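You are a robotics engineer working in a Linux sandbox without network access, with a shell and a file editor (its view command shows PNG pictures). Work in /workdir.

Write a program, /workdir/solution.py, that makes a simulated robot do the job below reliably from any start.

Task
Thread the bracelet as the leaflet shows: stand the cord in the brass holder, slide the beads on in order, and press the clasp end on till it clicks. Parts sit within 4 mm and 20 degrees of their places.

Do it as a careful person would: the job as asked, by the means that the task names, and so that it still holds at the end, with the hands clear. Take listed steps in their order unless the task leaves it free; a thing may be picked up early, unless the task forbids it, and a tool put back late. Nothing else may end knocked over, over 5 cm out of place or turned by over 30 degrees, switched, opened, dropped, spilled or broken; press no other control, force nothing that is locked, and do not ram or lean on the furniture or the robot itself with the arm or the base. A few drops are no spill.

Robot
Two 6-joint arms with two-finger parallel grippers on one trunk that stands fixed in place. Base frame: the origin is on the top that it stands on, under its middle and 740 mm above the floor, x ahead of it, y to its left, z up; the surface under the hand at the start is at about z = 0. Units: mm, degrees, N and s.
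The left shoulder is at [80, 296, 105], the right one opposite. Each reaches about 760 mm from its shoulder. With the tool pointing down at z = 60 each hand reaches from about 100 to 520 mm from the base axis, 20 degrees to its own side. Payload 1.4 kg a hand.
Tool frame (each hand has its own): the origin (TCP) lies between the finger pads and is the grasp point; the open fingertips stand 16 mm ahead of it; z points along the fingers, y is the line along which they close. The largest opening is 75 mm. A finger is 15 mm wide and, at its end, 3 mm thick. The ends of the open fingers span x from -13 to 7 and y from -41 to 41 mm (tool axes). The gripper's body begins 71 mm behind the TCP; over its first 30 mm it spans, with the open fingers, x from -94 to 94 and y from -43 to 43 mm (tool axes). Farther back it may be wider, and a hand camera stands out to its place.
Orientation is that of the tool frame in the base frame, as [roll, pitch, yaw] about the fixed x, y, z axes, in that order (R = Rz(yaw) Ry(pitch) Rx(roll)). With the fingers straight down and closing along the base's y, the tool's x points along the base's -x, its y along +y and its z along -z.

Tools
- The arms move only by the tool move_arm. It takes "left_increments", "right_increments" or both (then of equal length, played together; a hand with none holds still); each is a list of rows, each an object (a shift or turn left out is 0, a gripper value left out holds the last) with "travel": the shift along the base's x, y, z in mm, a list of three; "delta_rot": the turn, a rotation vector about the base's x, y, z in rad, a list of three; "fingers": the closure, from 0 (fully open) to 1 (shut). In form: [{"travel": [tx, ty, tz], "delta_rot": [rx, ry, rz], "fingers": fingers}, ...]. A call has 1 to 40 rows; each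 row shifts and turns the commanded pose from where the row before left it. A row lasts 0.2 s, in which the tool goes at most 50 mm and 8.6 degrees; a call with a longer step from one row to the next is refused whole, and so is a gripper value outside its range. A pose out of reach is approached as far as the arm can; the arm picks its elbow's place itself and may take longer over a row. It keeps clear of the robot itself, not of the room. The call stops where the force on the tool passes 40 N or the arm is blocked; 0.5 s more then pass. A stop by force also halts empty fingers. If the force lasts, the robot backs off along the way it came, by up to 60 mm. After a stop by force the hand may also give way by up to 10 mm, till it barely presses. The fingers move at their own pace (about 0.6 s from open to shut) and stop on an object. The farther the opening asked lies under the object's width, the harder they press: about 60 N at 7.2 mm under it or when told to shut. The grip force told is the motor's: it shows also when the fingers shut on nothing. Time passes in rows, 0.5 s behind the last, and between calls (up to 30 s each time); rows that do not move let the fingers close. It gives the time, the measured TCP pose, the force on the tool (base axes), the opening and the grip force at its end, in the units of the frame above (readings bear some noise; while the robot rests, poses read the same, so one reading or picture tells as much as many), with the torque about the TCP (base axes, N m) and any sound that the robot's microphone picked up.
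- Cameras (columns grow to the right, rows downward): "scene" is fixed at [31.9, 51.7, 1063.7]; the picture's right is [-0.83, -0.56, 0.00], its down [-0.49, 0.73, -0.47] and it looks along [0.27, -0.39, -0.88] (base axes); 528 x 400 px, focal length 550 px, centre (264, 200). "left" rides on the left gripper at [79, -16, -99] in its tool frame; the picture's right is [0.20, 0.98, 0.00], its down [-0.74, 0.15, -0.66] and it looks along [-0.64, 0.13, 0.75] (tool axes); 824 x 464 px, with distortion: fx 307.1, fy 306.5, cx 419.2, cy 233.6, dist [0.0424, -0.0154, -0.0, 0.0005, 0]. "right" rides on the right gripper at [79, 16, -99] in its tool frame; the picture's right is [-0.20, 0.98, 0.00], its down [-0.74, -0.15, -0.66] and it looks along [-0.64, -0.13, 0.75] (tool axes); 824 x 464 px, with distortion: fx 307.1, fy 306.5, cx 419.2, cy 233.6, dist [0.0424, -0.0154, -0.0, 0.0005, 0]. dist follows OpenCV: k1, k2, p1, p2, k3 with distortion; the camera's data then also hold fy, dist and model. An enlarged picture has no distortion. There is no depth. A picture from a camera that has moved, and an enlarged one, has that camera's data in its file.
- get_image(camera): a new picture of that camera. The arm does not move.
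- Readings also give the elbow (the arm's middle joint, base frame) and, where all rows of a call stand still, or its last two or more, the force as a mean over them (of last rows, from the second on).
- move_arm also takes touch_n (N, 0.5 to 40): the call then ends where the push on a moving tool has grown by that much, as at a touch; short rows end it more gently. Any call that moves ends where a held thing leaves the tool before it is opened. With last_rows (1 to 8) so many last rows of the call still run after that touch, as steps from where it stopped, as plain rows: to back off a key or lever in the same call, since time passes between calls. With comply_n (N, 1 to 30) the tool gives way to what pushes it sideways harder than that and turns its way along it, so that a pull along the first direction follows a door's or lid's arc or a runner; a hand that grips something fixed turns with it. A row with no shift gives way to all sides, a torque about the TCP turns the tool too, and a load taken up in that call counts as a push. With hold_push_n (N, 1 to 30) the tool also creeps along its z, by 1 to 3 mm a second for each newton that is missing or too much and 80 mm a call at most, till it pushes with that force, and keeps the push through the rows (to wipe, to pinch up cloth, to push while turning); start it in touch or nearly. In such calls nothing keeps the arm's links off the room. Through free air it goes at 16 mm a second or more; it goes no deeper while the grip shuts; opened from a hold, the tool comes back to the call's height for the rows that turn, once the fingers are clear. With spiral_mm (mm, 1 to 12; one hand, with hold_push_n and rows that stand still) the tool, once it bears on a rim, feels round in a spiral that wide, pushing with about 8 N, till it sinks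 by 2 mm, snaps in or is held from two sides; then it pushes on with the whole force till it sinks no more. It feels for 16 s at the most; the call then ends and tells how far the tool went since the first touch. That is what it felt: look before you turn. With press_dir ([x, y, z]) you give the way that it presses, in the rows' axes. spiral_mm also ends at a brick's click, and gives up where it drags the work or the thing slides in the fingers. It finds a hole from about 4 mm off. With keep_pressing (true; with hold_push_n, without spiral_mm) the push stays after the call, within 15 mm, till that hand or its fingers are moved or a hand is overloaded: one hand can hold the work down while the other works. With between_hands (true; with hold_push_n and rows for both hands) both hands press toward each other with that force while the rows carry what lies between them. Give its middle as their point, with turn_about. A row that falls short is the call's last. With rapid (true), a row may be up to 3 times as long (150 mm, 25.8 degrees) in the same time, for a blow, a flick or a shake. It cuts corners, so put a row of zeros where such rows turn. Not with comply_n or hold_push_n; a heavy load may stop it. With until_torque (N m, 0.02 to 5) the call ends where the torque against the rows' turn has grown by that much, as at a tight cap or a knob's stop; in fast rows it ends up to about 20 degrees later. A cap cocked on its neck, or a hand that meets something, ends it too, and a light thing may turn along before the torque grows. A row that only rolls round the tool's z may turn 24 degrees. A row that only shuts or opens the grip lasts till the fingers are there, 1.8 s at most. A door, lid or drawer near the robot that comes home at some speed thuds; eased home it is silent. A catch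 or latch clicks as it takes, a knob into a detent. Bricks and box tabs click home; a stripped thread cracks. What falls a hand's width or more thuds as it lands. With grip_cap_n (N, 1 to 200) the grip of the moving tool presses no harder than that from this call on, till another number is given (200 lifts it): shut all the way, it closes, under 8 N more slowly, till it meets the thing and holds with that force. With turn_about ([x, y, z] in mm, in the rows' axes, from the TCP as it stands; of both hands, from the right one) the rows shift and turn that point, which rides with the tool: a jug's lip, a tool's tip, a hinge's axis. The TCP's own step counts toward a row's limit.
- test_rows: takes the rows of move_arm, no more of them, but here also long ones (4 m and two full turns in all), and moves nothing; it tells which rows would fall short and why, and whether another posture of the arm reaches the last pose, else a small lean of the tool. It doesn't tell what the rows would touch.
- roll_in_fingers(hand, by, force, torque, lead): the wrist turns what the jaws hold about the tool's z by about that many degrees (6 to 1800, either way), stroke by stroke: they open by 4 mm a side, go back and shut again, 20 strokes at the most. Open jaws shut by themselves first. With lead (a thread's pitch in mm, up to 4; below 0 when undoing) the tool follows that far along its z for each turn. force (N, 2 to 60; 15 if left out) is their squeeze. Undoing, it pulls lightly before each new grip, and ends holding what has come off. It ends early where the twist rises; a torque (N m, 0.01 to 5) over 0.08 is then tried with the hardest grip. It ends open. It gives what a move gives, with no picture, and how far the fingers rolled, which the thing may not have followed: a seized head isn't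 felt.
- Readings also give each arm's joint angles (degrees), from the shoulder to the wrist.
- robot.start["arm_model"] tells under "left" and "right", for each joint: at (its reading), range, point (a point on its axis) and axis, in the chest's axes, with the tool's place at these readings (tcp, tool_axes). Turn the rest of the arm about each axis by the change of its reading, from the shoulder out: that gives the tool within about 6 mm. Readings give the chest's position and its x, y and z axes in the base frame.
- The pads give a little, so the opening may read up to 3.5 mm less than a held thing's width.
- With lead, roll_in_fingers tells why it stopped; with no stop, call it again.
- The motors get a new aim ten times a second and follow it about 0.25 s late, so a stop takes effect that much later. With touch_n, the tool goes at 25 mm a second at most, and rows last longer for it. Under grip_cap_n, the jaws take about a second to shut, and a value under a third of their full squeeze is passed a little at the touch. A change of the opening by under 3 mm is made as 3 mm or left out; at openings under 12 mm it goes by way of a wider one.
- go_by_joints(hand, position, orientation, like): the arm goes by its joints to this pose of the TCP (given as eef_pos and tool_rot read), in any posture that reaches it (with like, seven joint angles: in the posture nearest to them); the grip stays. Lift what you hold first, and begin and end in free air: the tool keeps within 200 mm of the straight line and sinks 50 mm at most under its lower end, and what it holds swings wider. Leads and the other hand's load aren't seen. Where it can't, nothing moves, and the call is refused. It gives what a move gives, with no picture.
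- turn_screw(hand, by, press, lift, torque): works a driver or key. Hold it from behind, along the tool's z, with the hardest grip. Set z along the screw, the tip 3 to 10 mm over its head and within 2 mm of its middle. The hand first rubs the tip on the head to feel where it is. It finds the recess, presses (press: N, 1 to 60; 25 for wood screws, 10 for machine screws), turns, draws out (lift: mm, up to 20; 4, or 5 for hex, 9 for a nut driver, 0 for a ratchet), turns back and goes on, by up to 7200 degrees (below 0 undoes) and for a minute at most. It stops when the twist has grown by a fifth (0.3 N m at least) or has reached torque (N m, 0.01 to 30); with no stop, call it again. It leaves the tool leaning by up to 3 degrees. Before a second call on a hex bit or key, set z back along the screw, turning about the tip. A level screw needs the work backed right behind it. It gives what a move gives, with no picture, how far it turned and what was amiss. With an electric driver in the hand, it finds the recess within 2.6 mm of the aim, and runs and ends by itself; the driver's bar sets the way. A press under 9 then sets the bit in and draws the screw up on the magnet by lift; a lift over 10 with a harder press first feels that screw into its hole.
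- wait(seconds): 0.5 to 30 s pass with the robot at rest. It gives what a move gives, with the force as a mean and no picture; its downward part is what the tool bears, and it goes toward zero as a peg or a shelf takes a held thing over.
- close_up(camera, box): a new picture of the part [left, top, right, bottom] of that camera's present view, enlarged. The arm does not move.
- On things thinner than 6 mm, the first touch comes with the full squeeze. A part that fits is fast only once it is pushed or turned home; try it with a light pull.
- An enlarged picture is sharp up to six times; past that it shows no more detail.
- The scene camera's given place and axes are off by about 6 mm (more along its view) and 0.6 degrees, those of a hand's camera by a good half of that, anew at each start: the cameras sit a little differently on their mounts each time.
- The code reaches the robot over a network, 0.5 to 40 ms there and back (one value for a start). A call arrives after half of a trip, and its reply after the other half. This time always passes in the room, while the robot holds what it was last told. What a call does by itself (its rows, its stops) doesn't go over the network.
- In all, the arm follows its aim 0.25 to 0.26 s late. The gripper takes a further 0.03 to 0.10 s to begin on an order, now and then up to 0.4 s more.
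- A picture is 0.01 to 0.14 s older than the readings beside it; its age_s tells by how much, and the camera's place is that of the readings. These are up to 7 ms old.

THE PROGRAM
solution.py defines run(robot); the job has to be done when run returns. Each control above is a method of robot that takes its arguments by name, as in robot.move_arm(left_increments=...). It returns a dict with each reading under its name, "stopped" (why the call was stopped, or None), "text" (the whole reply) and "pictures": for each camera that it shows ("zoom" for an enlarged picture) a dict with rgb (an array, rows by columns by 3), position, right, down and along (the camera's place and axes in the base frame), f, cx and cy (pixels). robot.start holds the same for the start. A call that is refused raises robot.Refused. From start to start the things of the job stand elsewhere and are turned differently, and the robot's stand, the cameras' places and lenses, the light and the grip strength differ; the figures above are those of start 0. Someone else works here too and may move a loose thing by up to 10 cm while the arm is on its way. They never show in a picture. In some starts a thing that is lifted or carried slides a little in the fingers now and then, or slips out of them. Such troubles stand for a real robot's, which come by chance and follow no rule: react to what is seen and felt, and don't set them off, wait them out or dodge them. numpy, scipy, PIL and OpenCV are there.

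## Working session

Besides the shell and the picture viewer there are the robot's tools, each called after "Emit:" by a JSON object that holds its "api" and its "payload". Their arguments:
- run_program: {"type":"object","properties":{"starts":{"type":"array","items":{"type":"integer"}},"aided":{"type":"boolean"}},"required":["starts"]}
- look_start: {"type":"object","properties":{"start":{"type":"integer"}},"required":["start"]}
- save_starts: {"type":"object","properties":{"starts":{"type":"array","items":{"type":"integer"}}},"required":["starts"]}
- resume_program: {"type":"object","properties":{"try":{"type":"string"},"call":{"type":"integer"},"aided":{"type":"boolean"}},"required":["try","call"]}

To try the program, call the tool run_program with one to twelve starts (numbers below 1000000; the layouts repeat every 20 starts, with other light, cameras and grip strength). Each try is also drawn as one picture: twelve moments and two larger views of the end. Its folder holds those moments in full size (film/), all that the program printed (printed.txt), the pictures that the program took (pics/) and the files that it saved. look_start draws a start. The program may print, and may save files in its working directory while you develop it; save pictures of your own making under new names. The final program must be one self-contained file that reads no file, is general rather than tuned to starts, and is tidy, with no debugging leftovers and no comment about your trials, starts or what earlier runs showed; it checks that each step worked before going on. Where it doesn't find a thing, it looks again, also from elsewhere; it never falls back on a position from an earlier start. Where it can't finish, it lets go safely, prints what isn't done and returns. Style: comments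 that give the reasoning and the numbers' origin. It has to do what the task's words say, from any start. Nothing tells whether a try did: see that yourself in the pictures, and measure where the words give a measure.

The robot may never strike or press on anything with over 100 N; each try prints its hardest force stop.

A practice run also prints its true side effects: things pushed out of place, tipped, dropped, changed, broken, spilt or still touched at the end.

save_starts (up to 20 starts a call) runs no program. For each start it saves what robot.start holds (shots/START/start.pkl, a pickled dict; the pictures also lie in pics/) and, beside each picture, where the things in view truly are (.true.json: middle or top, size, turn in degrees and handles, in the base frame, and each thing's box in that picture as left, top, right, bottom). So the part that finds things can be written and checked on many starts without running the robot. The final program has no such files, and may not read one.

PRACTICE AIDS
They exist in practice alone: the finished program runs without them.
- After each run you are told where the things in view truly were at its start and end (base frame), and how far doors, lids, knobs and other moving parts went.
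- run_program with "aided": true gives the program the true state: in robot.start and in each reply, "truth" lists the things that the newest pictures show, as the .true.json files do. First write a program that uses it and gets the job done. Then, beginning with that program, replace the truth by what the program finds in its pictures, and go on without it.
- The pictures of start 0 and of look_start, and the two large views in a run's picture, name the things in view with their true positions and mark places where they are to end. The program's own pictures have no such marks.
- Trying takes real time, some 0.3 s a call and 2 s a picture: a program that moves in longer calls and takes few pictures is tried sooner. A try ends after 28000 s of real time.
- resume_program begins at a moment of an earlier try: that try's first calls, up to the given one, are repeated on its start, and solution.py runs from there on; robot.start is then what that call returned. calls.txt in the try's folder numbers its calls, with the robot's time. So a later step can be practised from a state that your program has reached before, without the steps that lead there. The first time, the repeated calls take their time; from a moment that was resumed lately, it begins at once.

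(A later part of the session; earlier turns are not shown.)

```bash
cd /workdir && cat p1b.py p1c.py p2.py
```

```text
# The sizes below are the parts' own (mm), measured with this robot's camera.

def barrel(a, b, height, taper, power, crease=True, cap=None):
    """A bead about its middle, long axis along x: its wall draws in by taper toward both ends."""
    skin = [oval(a - taper * abs(z) ** power, b - taper * abs(z) ** power, z * height / 2)
            for z in np.sin(np.linspace(-np.pi / 2, np.pi / 2, 15))]
    bottom, top = [[oval(*HOLE, z)] + [oval(a - taper, b - taper, z)] * crease
                   for z in (-height / 2, height / 2)]
    solid = Solid(skin, [oval(cap, cap, height / 2, 2)] if cap else top, bottom)
    solid.half = np.array([a, b, height / 2])
    return solid


HOLE = 5.9, 3.97
CERAMIC = barrel(8.95, 7.12, 12.92, 1.19, 4.1)
# Each kind's shape, hue (degrees; None for silver) and range of saturation. The two spares,
# a blue and a copper bead, have hues of 231 and 20 and so match none of these.
KINDS = {
    'spacer': (barrel(7.47, 5.55, 8.93, 0.4, 8.7, crease=False), None, (0, 0.2)),
    'teal': (CERAMIC, 181, (0.35, 1)),
    'gold': (barrel(8.02, 6.1, 10.9, 0.8, 2.2), 41, (0.52, 1)),
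    'red': (CERAMIC, 359, (0.35, 1)),
    'crystal': (barrel(7.6, 5.67, 19.9, 0.38, 29), 40, (0.14, 0.5)),
    'clasp': (barrel(7.47, 5.52, 16.0, 0.53, 30, crease=False, cap=3.27), None, (0, 0.2)),
}
# The leaflet's order, from the holder up.
ORDER = 'spacer', 'teal', 'gold', 'red', 'crystal', 'red', 'gold', 'teal', 'spacer', 'clasp'


def slab(half_x, half_y, low, high, radius, crease=False, step=2.5):
    """A box with rounded edges; with crease, the rim of its top shows all round."""
    ball = np.vstack([oval(np.cos(t), np.cos(t), np.sin(t), 2, 16)
                      for t in np.linspace(-1.5, 1.5, 7)]) * radius
    square = np.array([(1, 1, 0), (-1, 1, 0), (-1, -1, 0), (1, -1, 0)])
    inner = square * [half_x - radius, half_y - radius, 0]
    skin = [corner + z * Z + ball for corner in inner for z in (low + radius, high - radius)]
    rim = inner + 0.7 * radius * square + (high - 0.3 * radius) * Z
    return Solid(skin, [rim] * crease, step=step)


class Group:
    """Several shapes in one frame."""

    def __init__(self, *parts):
        self.parts = parts

    def outline(self, eye):
        return tuple(map(np.vstack, zip(*[part.outline(eye) for part in self.parts])))


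class Felt:
    """The felt of a tray, as far as it shows: up to a wall's foot, or up to the rim that hides it."""

    def outline(self, eye):
        half, points, along = (71.3, 52.4), [], []
        for axis, out, run in ((0, X, Y), (0, -X, Y), (1, Y, X), (1, -Y, X)):
            edge = half[axis] * out + 4 * Z
            if eye @ out > half[axis]:
                edge = edge + 0.35 * out + 8.7 * Z
            steps = np.arange(8 - half[1 - axis], half[1 - axis] - 8, 2.5)
            points += [edge + s * run for s in steps]
            along += [run] * len(steps)
        return np.array(points), np.array(along)


TRAY = Group(slab(78, 59.1, 2, 13.9, 2.55), Felt())
HOLDER = Group(slab(55, 35, 0, 8, 1.7), slab(20, 17, 7.5, 30, 0.5, crease=True, step=1.5))
BLOCK = slab(30, 30, 0, 22, 1.0)
# The cord is stiff: an oval shaft with a chamfered tip, on a silver foot.
CORD_LENGTH, FOOT_HEIGHT = 195, 20
FOOT = Solid([oval(7.5 - inset, 5.5 - inset, z) for inset, z in ((0.6, 0), (0, 1), (0, 19), (0.6, 20))])
SHAFT = Solid([oval(4.98, 2.9, z, 3.3) for z in (FOOT_HEIGHT, CORD_LENGTH)], step=1)
CORD = Group(FOOT, SHAFT)
TIP = Solid([oval(4.98, 2.9, -60, 3.3), oval(4.98, 2.9, -1.13, 3.3), oval(4.03, 2.07, 0, 3.3)],
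            top=[oval(4.03, 2.07, 0, 3.3)], step=0.3)
CORD_GRIP = np.array([0, 0, 9])  # where the shaft crosses the pads (tool axes)
# Heights over the bench: the floors of the block's and the holder's sockets, the holder's top.
BLOCK_FLOOR, HOLDER_FLOOR, HOLDER_TOP = 6, 14, 30
# A bead may rest upright, on its wide side, on its narrow side or, if it has a top, upside down.
RESTS = np.eye(3), turn(X * np.pi / 2), turn(Y * np.pi / 2), turn(X * np.pi)
# The cord's tip is in reach only with the tool leaning 25 degrees or more, so beads are taken at 28.
LEAN = 28
# Leaning farther back or forward, the gripper's body or its camera would come down on a tray.
LEANS = -35, 37


class GiveUp(Exception):
    """The job cannot go on; the text tells why."""


class Slipped(Exception):
    """What the fingers held has left them."""


def axes_for(heading, lean):
    """Tool axes: fingers down, leaning toward heading (degrees), closing across it."""
    return turn_z(heading) @ turn(-Y * np.radians(lean)) @ np.diag([-1, 1, -1])


def polar(azimuth, radius):
    return radius * turn_z(azimuth) @ X


def row_between(a, b):
    return {'travel': (b.p - a.p).tolist(), 'delta_rot': rotvec(b.R @ a.R.T).tolist()}


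class Kinematics:
    """The right arm, from the model that the robot gives of itself."""

    MOVING = [0, 1, 3, 4, 5, 6]  # the third of the seven listed joints is a dummy
    STIFFNESS = np.array([80, 80, 80, 10, 10, 10])  # N m/rad, from how each yields to a load

    def __init__(self, start):
        model = start['arm_model']['right']
        chest = Pose(start['chest position'], np.transpose(start['chest axes']))
        self.at, self.range, points, axes = (np.array(model[key])[self.MOVING]
                                             for key in ('at', 'range', 'point', 'axis'))
        self.points, self.axes = chest(points), unit(axes @ chest.R.T)
        self.tool = chest @ Pose(model['tcp'], Rotation.from_matrix(np.transpose(model['tool_axes'])).as_matrix())
        self.base = self.points[0] * [1, 1, 0]

    def forward(self, joints):
        """The tool's pose, and each joint's point and axis."""
        link, points, axes = Pose(), [], []
        for point, axis, angle in zip(self.points, self.axes, np.radians(joints - self.at)):
            points.append(link(point))
            axes.append(link.R @ axis)
            R = turn(axis * angle)
            link = link @ Pose(point - R @ point, R)
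        return link @ self.tool, np.array(points), np.array(axes)

    def solve(self, pose, spare=2):
        """Joint angles, elbow up and spare degrees short of every limit; None if there are none."""
        azimuth = bearing(pose.p - self.base)
        joints = np.array([azimuth, 10, 90, 60, 90, (azimuth - bearing(pose.R[:, 1]) + 270) % 360 - 180])
        for _ in range(50):
            tool, points, axes = self.forward(joints)
            error = np.r_[pose.p - tool.p, 200 * rotvec(pose.R @ tool.R.T)]
            if abs(error).max() < 0.05:
                room = np.minimum(joints - self.range[:, 0], self.range[:, 1] - joints)
                return joints if room.min() >= spare else None
            J = np.vstack([np.cross(axes, tool.p - points).T, 200 * axes.T])
            step = np.degrees(np.linalg.solve(J.T @ J + 25 * np.eye(6), J.T @ error))
            joints = joints + step * min(1, 20 / abs(step).max())
        return None


class Hand:
    """The right hand and its camera.

    The motors' readings are some degrees off the truth. Hence poses are kept in a frame that is
    levelled anew at each place (see level), and whatever must be exact is measured in the same
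    picture, or the same posture, as the thing it has to meet."""

    # Boxes round the fingers, the body and the camera (tool axes, low and high corner).
    BOXES = np.array([[(-40, -40, -71), (10, 40, 16)], [(-94, -43, -110), (10, 43, -71)],
                      [(10, 0, -125), (103, 37, -88)]])
    # The arm is soft, about 1 mm a newton: trailing its aim by so many mm is a light touch, and
    # more than friction can account for.
    TOUCH = 7

    def __init__(self, robot):
        self.robot, self.model = robot, Kinematics(robot.start)
        self.tilt, self.rise = np.eye(3), 0.0
        self.holding, self.heard = 0, ''  # the width of what is held; the sounds so far
        self.bench = None  # the holder's pose, which tells where wall, leaflet and loom are
        self.cord = None  # where the cord stands
        self.note(robot.start)
        self.given_mount = self.read.inv() @ View(robot.start['pictures']['right']).pose
        self.mount = self.given_mount

    def note(self, reply):
        self.read = Pose(reply['right_eef_pos'],
                         Rotation.from_euler('xyz', reply['right_tool_rot'], degrees=True).as_matrix())
        self.joints = np.array(reply['right_joint angles'])[Kinematics.MOVING]
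        self.width = reply['right_width']
        self.heard += str(reply.get('heard', ''))

    def levelled(self, read):
        return Pose(read.p + self.rise * Z, self.tilt @ read.R)

    def as_read(self, pose):
        return Pose(pose.p - self.rise * Z, self.tilt.T @ pose.R)

    @property
    def pose(self):
        return self.levelled(self.read)

    def level(self, seen):
        """Corrects the frame by a thing known to stand flat on the bench; returns its new pose."""
        upright = turn(np.cross(seen.R[:, 2], Z))
        place = self.pose.p + upright @ (seen.p - self.pose.p)
        self.tilt, self.rise = upright @ self.tilt, self.rise - place[2]
        return Pose(place * [1, 1, 0], upright @ seen.R)

    def look(self, point=None, span=0):
        """A picture; with a point, enlarged so that span (mm) about it fills the height."""
        if point is None:
            picture = self.robot.get_image(camera='right')['pictures']['right']
        else:
            wide = self.robot.start['pictures']['right']
            size = np.array(wide['rgb'].shape[1::-1])
            x, y, depth = (self.pose @ self.mount).inv()(point)
            k = wide['f'] / max(depth, 1)
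            half = size / 2 * np.clip(k * span / size[1], 1 / 6, 1)
            middle = np.clip([wide['cx'] + k * x, wide['cy'] + k * y], half, size - half)
            box = [int(round(edge)) for edge in (*(middle - half), *(middle + half))]
            picture = self.robot.close_up(camera='right', box=box)['pictures']['zoom']
        view = View(picture)
        self.read = view.pose @ self.given_mount.inv()
        view.pose = self.pose @ self.mount
        return view

    def send(self, rows, **options):
        """Plays the rows; returns whether they ran to their end."""
        for first in range(0, len(rows), 40):
            reply = self.robot.move_arm(right_increments=rows[first:first + 40], **options)
            self.note(reply)
            if self.holding and reply['stopped']:
                self.note(self.robot.wait(seconds=1))
            if self.width < self.holding - 4:
                self.holding = 0
                raise Slipped
            if reply['stopped']:
                return False
        return True

    def move(self, shift, spin=np.zeros(3), pace=25):
        """A straight move from where the last one ended, at most pace mm and 6 degrees a row."""
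        count = int(max(np.linalg.norm(shift) / pace, np.degrees(np.linalg.norm(spin)) / 6)) + 1
        row = {'travel': (shift / count).tolist(), 'delta_rot': (spin / count).tolist()}
        return self.send([row] * count + [{}])

    def go(self, goal, pace=25):
        """Goes straight to the goal; friction may leave it 2 or 3 mm short."""
        self.move(goal.p - self.pose.p, rotvec(goal.R @ self.pose.R.T), pace)

    def creep(self, point, goal, within):
        """Brings a point of the tool down to the goal, and to within so many mm of it sideways.

        The joints stick for 1 to 3 mm and then jump, unless they are kept moving one way. So the
        hand sinks all along, the more slowly the farther it is off, and steers in small steps.
        Returns False if something is in the way."""
        aim = self.pose.p[2]
        for _ in range(30):
            error = goal - self.pose(point)
            off, left, lag = np.hypot(*error[:2]), -error[2], self.pose.p[2] - aim
            if lag > self.TOUCH:
                self.move((lag - 2) * Z)
                return False
            if left < 0.6 and off < within:
                break
            sink = (np.clip(left / 3, 1, 4) if off < within + left / 6 else 0.3) * (left > 0.6)
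            steer = error[:2] * min(0.8, (0.7 + off / 3) / (off + 1e-9))
            if not self.move(np.r_[steer, -sink]):
                return False
            aim -= sink
        return True

    def open(self, width):
        self.holding = 0
        self.send([{'fingers': 1 - width / 75}])

    def close(self, force):
        self.send([{'fingers': 1}, {}], grip_cap_n=force)

    def lower(self, depth):
        """Goes down by depth (mm), or to a light touch, which is taken back; returns how far it got."""
        start, sunk, lag = self.pose.p[2], 0, 0
        while lag < self.TOUCH and sunk < depth - 1:
            step = np.clip(depth - sunk, 2, 3)
            self.move(-step * Z)
            lag, sunk = lag + step - (start - self.pose.p[2] - sunk), start - self.pose.p[2]
        if lag > 3:
            self.move((lag - 2) * Z)
        return sunk

    def push(self, point, forces, done):
        """Pushes straight down at a point of the tool with each force (N) in turn, until done().

        A plain downward aim would bend the soft wrist and shove the work sideways. So each joint
        is aimed off by just the angle that its share of the force will bend it back."""
        start, joints = self.read, self.joints
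        _, points, axes = self.model.forward(joints)
        lever = np.cross(axes, start(point) - points)[:, 2] / 1000
        aim, aims = self.model.forward(joints)[0], []
        shift, spin = np.zeros(3), np.zeros(3)
        for force in forces:
            aims.append(aim)
            aim = self.model.forward(joints - np.degrees(lever * force / Kinematics.STIFFNESS))[0]
            aim = aim.moved(shift, spin)
            if not self.send([row_between(aims[-1], aim), {}, {}]):
                return done()
            if done():
                break
            # What the model misses shows as a sideways or turning drift, and is fed back.
            drift = rotvec(start.R @ self.read.R.T)
            aside = (start(point) - self.read(point)) * [1, 1, 0] - np.cross(drift, self.read.R @ point)
            shift, spin = shift + 0.6 * aside, spin + 0.6 * drift
        back = [aim] + aims[::-1]
        self.send([row_between(a, b) for a, b in zip(back, back[1:])] + [{}])
        return done()

    def clearance(self, joints):
        """How far (mm) the arm stays from the standing cord and from what bounds the bench."""
        read, points, axes = self.model.forward(joints)
        tool, gap = self.levelled(read), np.inf
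        # Balls round the elbow, the forearm and the wrist's motors.
        outward = axes[4] * np.sign(axes[4] @ (points[4] - points[5]))
        balls = np.array([points[2], (points[2] + points[3]) / 2, points[3], points[4] + 22 * outward, points[5]])
        radii = np.array([55, 45, 45, 39, 39])
        if self.cord is not None:
            rod = self.cord * [1, 1, 0] + np.arange(20, 220, 10)[:, None] * Z
            local = tool.inv()(rod)[:, None]
            outside = np.maximum(0, np.maximum(self.BOXES[:, 0] - local, local - self.BOXES[:, 1]))
            gap = min(np.linalg.norm(outside, axis=2).min() - 8,
                      (np.linalg.norm(rod[:, None] - balls, axis=2) - radii).min() - 12)
        if self.bench is not None:
            corners = tool([c for box in self.BOXES for c in itertools.product(*box.T)])
            gap = min(gap, 2 * (corners[8:, 2].min() - 14))  # body and camera stay over the trays' walls
            for places, radius in ((corners, 0), (balls, radii)):
                # From the holder: the wall is 345 mm to the right, the loom's parts (135 high)
                # begin 350 mm to the left, the leaflet leans back from 145 mm behind.
                right, behind, up = self.bench.inv()(places).T
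                bounds = [345 - right, np.maximum(350 + right, up - 135), 145 + 0.25 * up - behind]
                gap = min(gap, np.min(bounds - np.array(radius)))
        return gap

    def lookout(self, azimuth, radius=180, lean=5):
        """A pose drawn in toward the arm's base, where it can swing past everything on the bench."""
        return self.levelled(Pose(self.model.base + polar(azimuth, radius) + 170 * Z, axes_for(azimuth, lean)))

    def room(self, *poses):
        """The least clearance (mm) at these poses; below zero if one is out of reach."""
        postures = [self.model.solve(self.as_read(pose)) for pose in poses]
        return min(-np.inf if joints is None else self.clearance(joints) for joints in postures)

    def route(self, goal, then=()):
        """Rows of a clear way to the goal, from which the poses in then can be reached; or None."""
        if self.room(goal, *then) < 3:
            return None
        start, end = self.joints, self.model.solve(self.as_read(goal))
        margin = min(25, self.clearance(start), self.clearance(end)) - 3
        floor = min(55, self.pose.p[2], goal.p[2]) - 5
        first, last = (self.model.solve(self.as_read(self.lookout(joints[0]))) for joints in (start, end))
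        for via in ([], [last], [first], [first, last]):
            stops = [start, *via, end]
            # Steps of 3.5 degrees at the shoulder and 6 at the wrist stay within a row's limits.
            path = [start] + [joints for a, b in zip(stops, stops[1:]) for joints in np.linspace(
                a, b, int(max(abs(b - a)[:3].max() / 3.5, abs(b - a)[3:].max() / 6)) + 2)[1:]]
            poses = [self.model.forward(joints)[0] for joints in path]
            if min(pose.p[2] for pose in poses) + self.rise < floor or min(map(self.clearance, path)) < margin:
                continue
            # Only the robot knows whether the hand would meet its own body.
            probe = poses[:-1:len(poses) // 25 + 2] + [poses[-1]] + [self.as_read(pose) for pose in then]
            verdict = self.robot.test_rows(right_increments=[row_between(*ab) for ab in zip(probe, probe[1:])])
            if 'every row is in reach' in verdict['text']:
                return self.rows_along(poses)
            short = re.search(r'row (\d+)', verdict['text'])
            if short and int(short[1]) >= len(probe) - 1 - len(then):
                return None
        return None

    @staticmethod
    def rows_along(poses):
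        rows = []
        for row in map(row_between, poses, poses[1:]):
            count = int(max(np.linalg.norm(row['travel']) / 45, np.linalg.norm(row['delta_rot']) / 0.14)) + 1
            rows += [{key: [x / count for x in value] for key, value in row.items()}] * count
        return rows + [{}]

    def travel(self, goal, then=()):
        """Goes to the goal by a clear way; returns False if there is none."""
        rows = self.route(goal, then)
        if rows is None:
            return False
        if not self.send(rows) or np.linalg.norm(self.pose.p - goal.p) > 25:
            raise GiveUp('the arm was stopped on its way')
        return True
```

```bash
cd /workdir && sed -n 1,330p p3.py
```

```text
def distinct(finds, apart):
    """The finds (merit, pose, ...), best first, less those that lie close to a better one."""
    kept = []
    for find in sorted(finds, key=lambda find: -find[0]):
        if all(np.linalg.norm(find[1].p - other[1].p) > apart for other in kept):
            kept.append(find)
    return kept


def flat_things(view, shape, swing):
    """Where on the bench a wooden shape may stand, turned up to swing degrees from crosswise.

    Returns (merit, pose); a merit is 2 for an outline that is there in full and 1 for half of it."""
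    wood = view.woody()
    top, rough = wood.overhead(np.array([320, -200, 10]), 480, 3), []
    for x, y in itertools.product((190, 330, 470), range(-500, 201, 140)):
        poses = [Pose((x, y, 0), turn_z(yaw - 90)) for yaw in range(-swing, swing + 1, 7)]
        rough += top.search(shape, poses, 75)[:1]
    found = []
    for score, pose in distinct(rough, 40)[:4]:
        pose, share = wood.fit(shape, pose, 8, 5, (8, 6, 4, 3, 2, 2))
        found.append((score + share, Pose(pose.p * [1, 1, 0], aligned(pose.R, Z))))
    return [find for find in found if find[0] > 1.15]


def locate(view, shape, guess, reach, swing):
    """The pose of a wooden shape within reach (mm) and swing (degrees) of the guess, or None.

    A part of the outline cannot tell how the shape is tilted; with no swing, only its place is sought."""
    wood = view.woody()
    poses = [Pose(guess.p, turn_z(yaw) @ guess.R) for yaw in range(-swing, swing + 1, 4)]
    for score, pose in wood.overhead(guess.p + 10 * Z, 110 + reach, 2 if swing else 0.7).search(shape, poses, reach)[:1]:
        pose, share = wood.match(shape, pose, *((10, 5) if swing else (3, 0.4)), 1)
        in_view = view.shows(view.project(pose(shape.outline(pose.inv()(view.pose.p))[0]))).mean()
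        if score > 0.25 and share > 0.6 and in_view > (0.55 if swing else 0.15) and pose.R[2, 2] > 0.985:
            # Grey edges are the sharper ones, except among a tray's many rims.
            return pose if shape is TRAY else view.fit(shape, pose, 2.5, 2 if swing else 0.4, (3, 2, 2))[0]
    return None


def fingertip_error(views, hand_poses):
    """How far the camera sits from its given place (tool axes), told by the open fingertips.

    The dark fingers keep their place while the background changes, so the brightest of several
    pictures shows them against something light."""
    eye, rays = (hand_poses[0].inv() @ views[0].pose).p, []
    steps = np.arange(10, -10, -0.05)
    for side in (-1, 1):
        tip = np.array([7, side * 39.2, 16])
        patch = tip + steps[:, None, None] * unit(np.cross(Y, tip - eye)) + steps[None, :, None] * Y
        red = np.max([view.sample(view.project(pose(patch)))[..., 0] for view, pose in zip(views, hand_poses)], 0)
        dark, light = np.percentile(red, (4, 70))
        _, labels, stats, _ = cv2.connectedComponentsWithStats((red < 0.55 * dark + 0.45 * light).astype('u1'))
        finger = 1 + stats[1:, cv2.CC_STAT_AREA].argmax()
        row = stats[finger, cv2.CC_STAT_TOP]
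        ray = patch[row, int(np.flatnonzero(labels[row + 20] == finger).mean())] - eye
        rays.append(ray / np.hypot(ray[0], ray[2]))
    distance = 78.4 / (rays[1][1] - rays[0][1])
    return np.array([7, 0, 16]) - distance * (rays[0] + rays[1]) / 2 - eye


def extent(kind, R, direction):
    """A bead's size along a direction."""
    return 2 * abs(direction @ R) @ KINDS[kind][0].half


def named_like(kind, R, like):
    """Of the turns under which a bead looks the same, the one nearest to like. The clasp end has a top."""
    flips = ((1, 1, 1), (-1, -1, 1), (1, -1, -1), (-1, 1, -1))[:2 if kind == 'clasp' else 4]
    return max((R * flip for flip in flips), key=lambda S: np.trace(S @ like.T))


def bead_grip(kind, bead, heading, lean):
    """The tool's pose for a bead: the fingertips' near corner just behind and below its middle."""
    R = axes_for(heading, lean)
    below = min(extent(kind, bead.R, Z) / 2 - 1.5, 5.5)
    corner = bead.p - polar(heading, 2.5 + max(0, LEAN - lean) / 13) - below * Z
    lowest = min(0, (R @ [-11.7, 0, 0])[2])
    return Pose(corner - lowest * Z - R @ [7, 0, 16], R)


def pinched(kind, held):
    """The pads centre a bead and turn it square to themselves."""
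    for_threading = axes_for(0, LEAN).T @ turn_z(-90)
    return Pose(held.p * [1, 0, 1], named_like(kind, aligned(held.R, Y), for_threading))


def upright_lean(held):
    """The tool's lean at which the held thing stands upright."""
    return np.degrees(np.arctan2(-held.R[0, 2], -held.R[2, 2]))


def fit_for_threading(held):
    """Whether the tool could bring the bead, held so, over the cord's tip."""
    return held.R[1, 0] < -0.9 and LEAN - 4 < upright_lean(held) < 45


def cord_grip(place, lean):
    """The lowest grip that keeps the gripper's body 12 mm or more over the cord's top."""
    R = axes_for(bearing(place.R[:, 1]), lean)
    return Pose(place.p + (146 - 0.8 * lean) * Z - R @ CORD_GRIP, R)


def hanging(foot):
    """The pose, in the tool's frame, of a cord that runs from that foot up through the pads."""
    up = unit(CORD_GRIP - foot)
    across = unit(np.cross(up, -Y))
    return Pose(foot, np.array([np.cross(across, up), across, up]).T)


class Aim:
    """How far ahead of a hole (mm) to aim. One camera tells depth only to about a millimetre,
    but errs much alike from look to look; so each hit and each miss teaches something."""

    OFFSETS = np.arange(-4, 4.1, 0.2)

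    def __init__(self, play, expected):
        self.play, self.belief = play, np.exp(-0.5 * ((self.OFFSETS - expected) / 1.3) ** 2)

    def chance(self, offset):
        return 0.03 + 0.9 / (1 + ((self.OFFSETS - offset) / self.play) ** 4)

    def best(self):
        return max(self.OFFSETS, key=lambda offset: self.belief @ self.chance(offset))

    def learn(self, offset, hit):
        self.belief *= self.chance(offset) if hit else 1 - self.chance(offset)
        if hit:
            # The next bead will sit a little differently in the fingers.
            self.belief = gaussian_filter1d(self.belief, 3)
        self.belief /= self.belief.sum()


class Job:
    def __init__(self, robot):
        self.hand = Hand(robot)
        self.white = np.ones(3)
        self.holder = self.block = self.tip = None
        self.trays, self.beads = [], []
        self.last_seen = {}  # by kind: where a bead was before it went missing
        self.rests = RESTS[:1]  # beads are looked for upright until one goes missing
        self.stack = HOLDER_FLOOR + FOOT_HEIGHT  # where the next bead will come to rest
        self.load = None  # the kind of the bead last taken up, and its pose in the tool's frame
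        self.tip_looks = 0
        # Against the light leaflet the dark cord looks a little thinner, and so farther, than it is.
        self.aim = Aim(1.3, -1.0)

    # Finding things

    def take_stock(self):
        self.survey()
        for tray in self.trays:
            self.scan(tray.p)

    def survey(self):
        """Swings round close to the base; finds holder, trays and block, and checks the camera."""
        hand, views, tips, poses = self.hand, [], [], []
        hand.open(75)
        first = hand.joints[0]
        for azimuth in [first] + [a for a in (0, 35, 70) if abs(a - first) > 15]:
            if hand.travel(hand.lookout(azimuth)):
                views.append(hand.look())
                if hand.mount is hand.given_mount:
                    tips.append(hand.look(hand.pose([7, 0, 16]), 65))
                    poses.append(hand.pose)
        if tips:
            error = fingertip_error(tips, poses)
            hand.mount = hand.mount.moved(error * (np.linalg.norm(error) < 12))
            # Most of what is seen is the grey bench, which gives the camera's colour cast.
            pixels = np.vstack([view.smooth[::4, ::4].reshape(-1, 3) for view in views])
            pixels = pixels[(pixels.sum(1) > 250) & (pixels.max(1) < 250)]
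            self.white = np.median(pixels / pixels.mean(1, keepdims=True), 0)
        # A finger may hide a thing from all of those places.
        for azimuth, radius, lean in ((17, 200, 15), (52, 200, 15), (-15, 150, -5), (52, 150, -5)):
            if self.read_layout(views):
                return
            if hand.travel(hand.lookout(azimuth, radius, lean)):
                views.append(hand.look())
        if not self.read_layout(views):
            raise GiveUp('holder, cord and both trays were not all found')

    def read_layout(self, views):
        def best(shape, swing, apart, not_near=()):
            finds = distinct([find for view in views for find in flat_things(view, shape, swing)], apart)
            return [pose for _, pose in finds if all(np.linalg.norm(pose.p - other.p) > 75 for other in not_near)]

        self.trays = best(TRAY, 91, 100)[:2]
        if self.tip:
            return len(self.trays) == 2
        holders = best(HOLDER, 21, 60, self.trays)[:1]
        # Seen from afar, the holder's brass and a tray's corner both look much like the block.
        blocks = best(BLOCK, 49, 40, self.trays + holders)[:1]
        if holders:
            self.note_holder(holders[0])
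        if blocks:
            self.block, self.hand.cord = blocks[0], blocks[0].p
        return len(self.trays) == 2 and holders and blocks

    def note_holder(self, holder):
        # The bench stands about square to the robot: up to 6 degrees of a skew are the wrist's error.
        skew = bearing(holder.R[:, 1])
        self.holder, self.hand.bench = holder, Pose(holder.p, turn_z(skew - np.clip(skew, -6, 6) - 90))

    def level_on(self, view, shape, guess, reach, swing=8):
        """Finds a flat thing again and levels the frame, and the view, on it; returns its pose or None."""
        seen = locate(view, shape, guess, reach, swing)
        if seen is not None:
            seen = self.hand.level(seen)
            view.pose = self.hand.pose @ self.hand.mount
        return seen

    def level_near(self, view, point):
        """Levels on the tray at that point, if there is one."""
        for i, tray in enumerate(self.trays):
            if np.linalg.norm(tray.p - point) < 130:
                self.trays[i] = self.level_on(view, TRAY, tray, 35) or tray
                if self.trays[i] is not tray:
                    return

    def has_colour(self, view, kind, pose):
        shape, wanted, (least, most) = KINDS[kind]
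        hue, saturation = view.colour(shape, pose, self.white)
        return least <= saturation <= most and (wanted is None or abs((hue - wanted + 180) % 360 - 180) < 11)

    def beads_at(self, view, spot, reach):
        """The beads that rest within reach (mm) of a spot of felt or bench, as (merit, pose, kind)."""
        top, finds = view.overhead(spot + 7 * Z, reach + 25, 0.5), []
        for kind, (shape, _, _) in KINDS.items():
            for rest in self.rests[:4 if kind == 'clasp' else 3]:
                middle = spot + extent(kind, rest, Z) / 2 * Z
                yaws = range(0, 360 if kind == 'clasp' and rest[2, 2] ** 2 < 0.5 else 180, 15)
                for score, pose in top.search(shape, [Pose(middle, turn_z(yaw) @ rest) for yaw in yaws], reach)[:1]:
                    if score > 0.5 and self.has_colour(view, kind, pose):
                        pose, share = view.match(shape, pose, 5, (1.5, 1.5, 10), 0.3)
                        doubt = 0 if rest is RESTS[0] else 0.08
                        finds.append((score + share - doubt, Pose(pose.p, aligned(pose.R, Z)), kind))
        return [find for find in distinct(finds, 12) if find[0] > 1.35]

    def scan(self, point):
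        """Looks over the 170 mm round a point from above, and notes the beads there."""
        hand = self.hand
        azimuth, distance = bearing(point - hand.model.base), np.hypot(*(point - hand.model.base)[:2])
        hand.open(75)
        for radius in sorted((140, 180, 220, 260), key=lambda r: abs(r + 30 - distance)):
            # The camera is 90 mm behind the fingers and 250 over the beads; its view is free
            # of the fingers about 21 degrees off the tool's axis.
            lean = np.clip(np.degrees(np.arctan2(distance - radius + 90, 250)) - 21, -10, 15)
            lookout = hand.lookout(azimuth, radius, lean)
            if hand.room(lookout) > 15 and hand.travel(lookout):
                break
        else:
            return
        view = hand.look(point, 170)
        self.level_near(view, point)
        tiles = [point + (x, y, 3) for x, y in itertools.product(range(-72, 73, 36), repeat=2)]
        finds = [find for tile in tiles if view.shows(view.project(tile)) for find in self.beads_at(view, tile, 21)]
        # What is seen on the cord, or in line with it, is no loose bead.
        finds = [find for find in finds if find[1].p[2] < 25 and np.hypot(*(find[1].p - self.holder.p)[:2]) > 25]
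        self.beads = distinct(finds + [(0, *bead[1:]) for bead in self.beads], 20)

    def find(self, kind):
        """A loose bead of that kind: a known one, else looked for round its last place, then all over."""
        def places():
            last = self.last_seen.get(kind)
            if last is not None:
                yield last
            yield from [tray.p for tray in self.trays]
            self.rests = RESTS
            if last is not None:
                yield from [last + polar(azimuth, 110) for azimuth in range(0, 360, 60)]
            self.survey()
            yield from [tray.p for tray in self.trays]
            yield from [self.holder((right, behind, 0)) for behind in (-70, 60, -200) for right in range(-280, 281, 140)]

        for place in itertools.chain([None], places()):
            if place is not None:
                self.scan(place * [1, 1, 0])
            for bead in self.beads:
                if bead[2] == kind:
                    self.beads.remove(bead)
                    return bead[1]
        raise GiveUp(f'no loose {kind} bead was found')

    def in_hand(self, view, shape, held):
        """Where a bead sits in the tool's frame; the pads leave it free only to slide and pivot on them."""
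        def past_finger(points):
            return points[:, 1] < shape.half[0] - 1.5

        view, fits = view.within(self.hand.pose), []
        across = unit(np.cross(Y, held.p - view.pose.p))
        guesses = [held.moved(slide * across, Y * np.radians(pivot))
                   for slide in np.arange(-7, 7.1, 0.7) for pivot in range(-30, 31, 10)]
        ranked = view.coarse(held.p, 0.3).search(shape, guesses, 0.2, past_finger)
        for _, guess in [(0, held)] + distinct(ranked, 1)[:3]:
            guess = Pose(guess.p * [1, 0, 1], guess.R)
            pose, share = view.match(shape, guess, (0.8, 0.3, 0.8), (0.7, 1.5, 0.7), 0.2, past_finger)
            # Of two poses that fit about as well, that nearer to the last known one is likelier.
            change = np.linalg.norm(pose.p - held.p) / 40 + np.linalg.norm(rotvec(pose.R @ held.R.T)) / 3
            fits.append((share - change, pose))
        return max(fits, key=lambda fit: fit[0])[1]

    # The cord

    def cord_lean(self):
        """As upright as the wrist allows on the whole way, for the camera to keep the foot in view."""
        for lean in range(15, 46, 2):
            way = cord_grip(self.block, lean).moved(24 * Z), cord_grip(self.holder, lean).moved(42 * Z)
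            if all(self.hand.model.solve(self.hand.as_read(pose), 4) is not None for pose in way):
                return lean
        raise GiveUp('the cord is out of reach')

    def take_cord(self):
        """Grips the cord by its narrow sides; returns the pose of its foot in the tool's frame."""
        hand = self.hand
        for _ in range(5):
            hand.open(45)
            if not hand.travel(cord_grip(self.block, self.cord_lean()).moved(10 * Z - 80 * self.block.R[:, 1])):
                raise GiveUp('there is no clear way to the cord')
            for back, reach, swing in ((40, 60, 16), (0, 20, 16), (0, 10, 0)):
                block = self.level_on(hand.look(self.block.p + 15 * Z, 70 + 2 * reach), BLOCK, self.block, reach, swing)
                if block is None:
                    break
                self.block, hand.cord = block, block.p
                if swing:
                    lean = self.cord_lean()
                    hand.go(cord_grip(block, lean).moved(5 * Z - back * block.R[:, 1]))
            else:
                hand.creep(CORD_GRIP, cord_grip(block, lean)(CORD_GRIP), 1)
```

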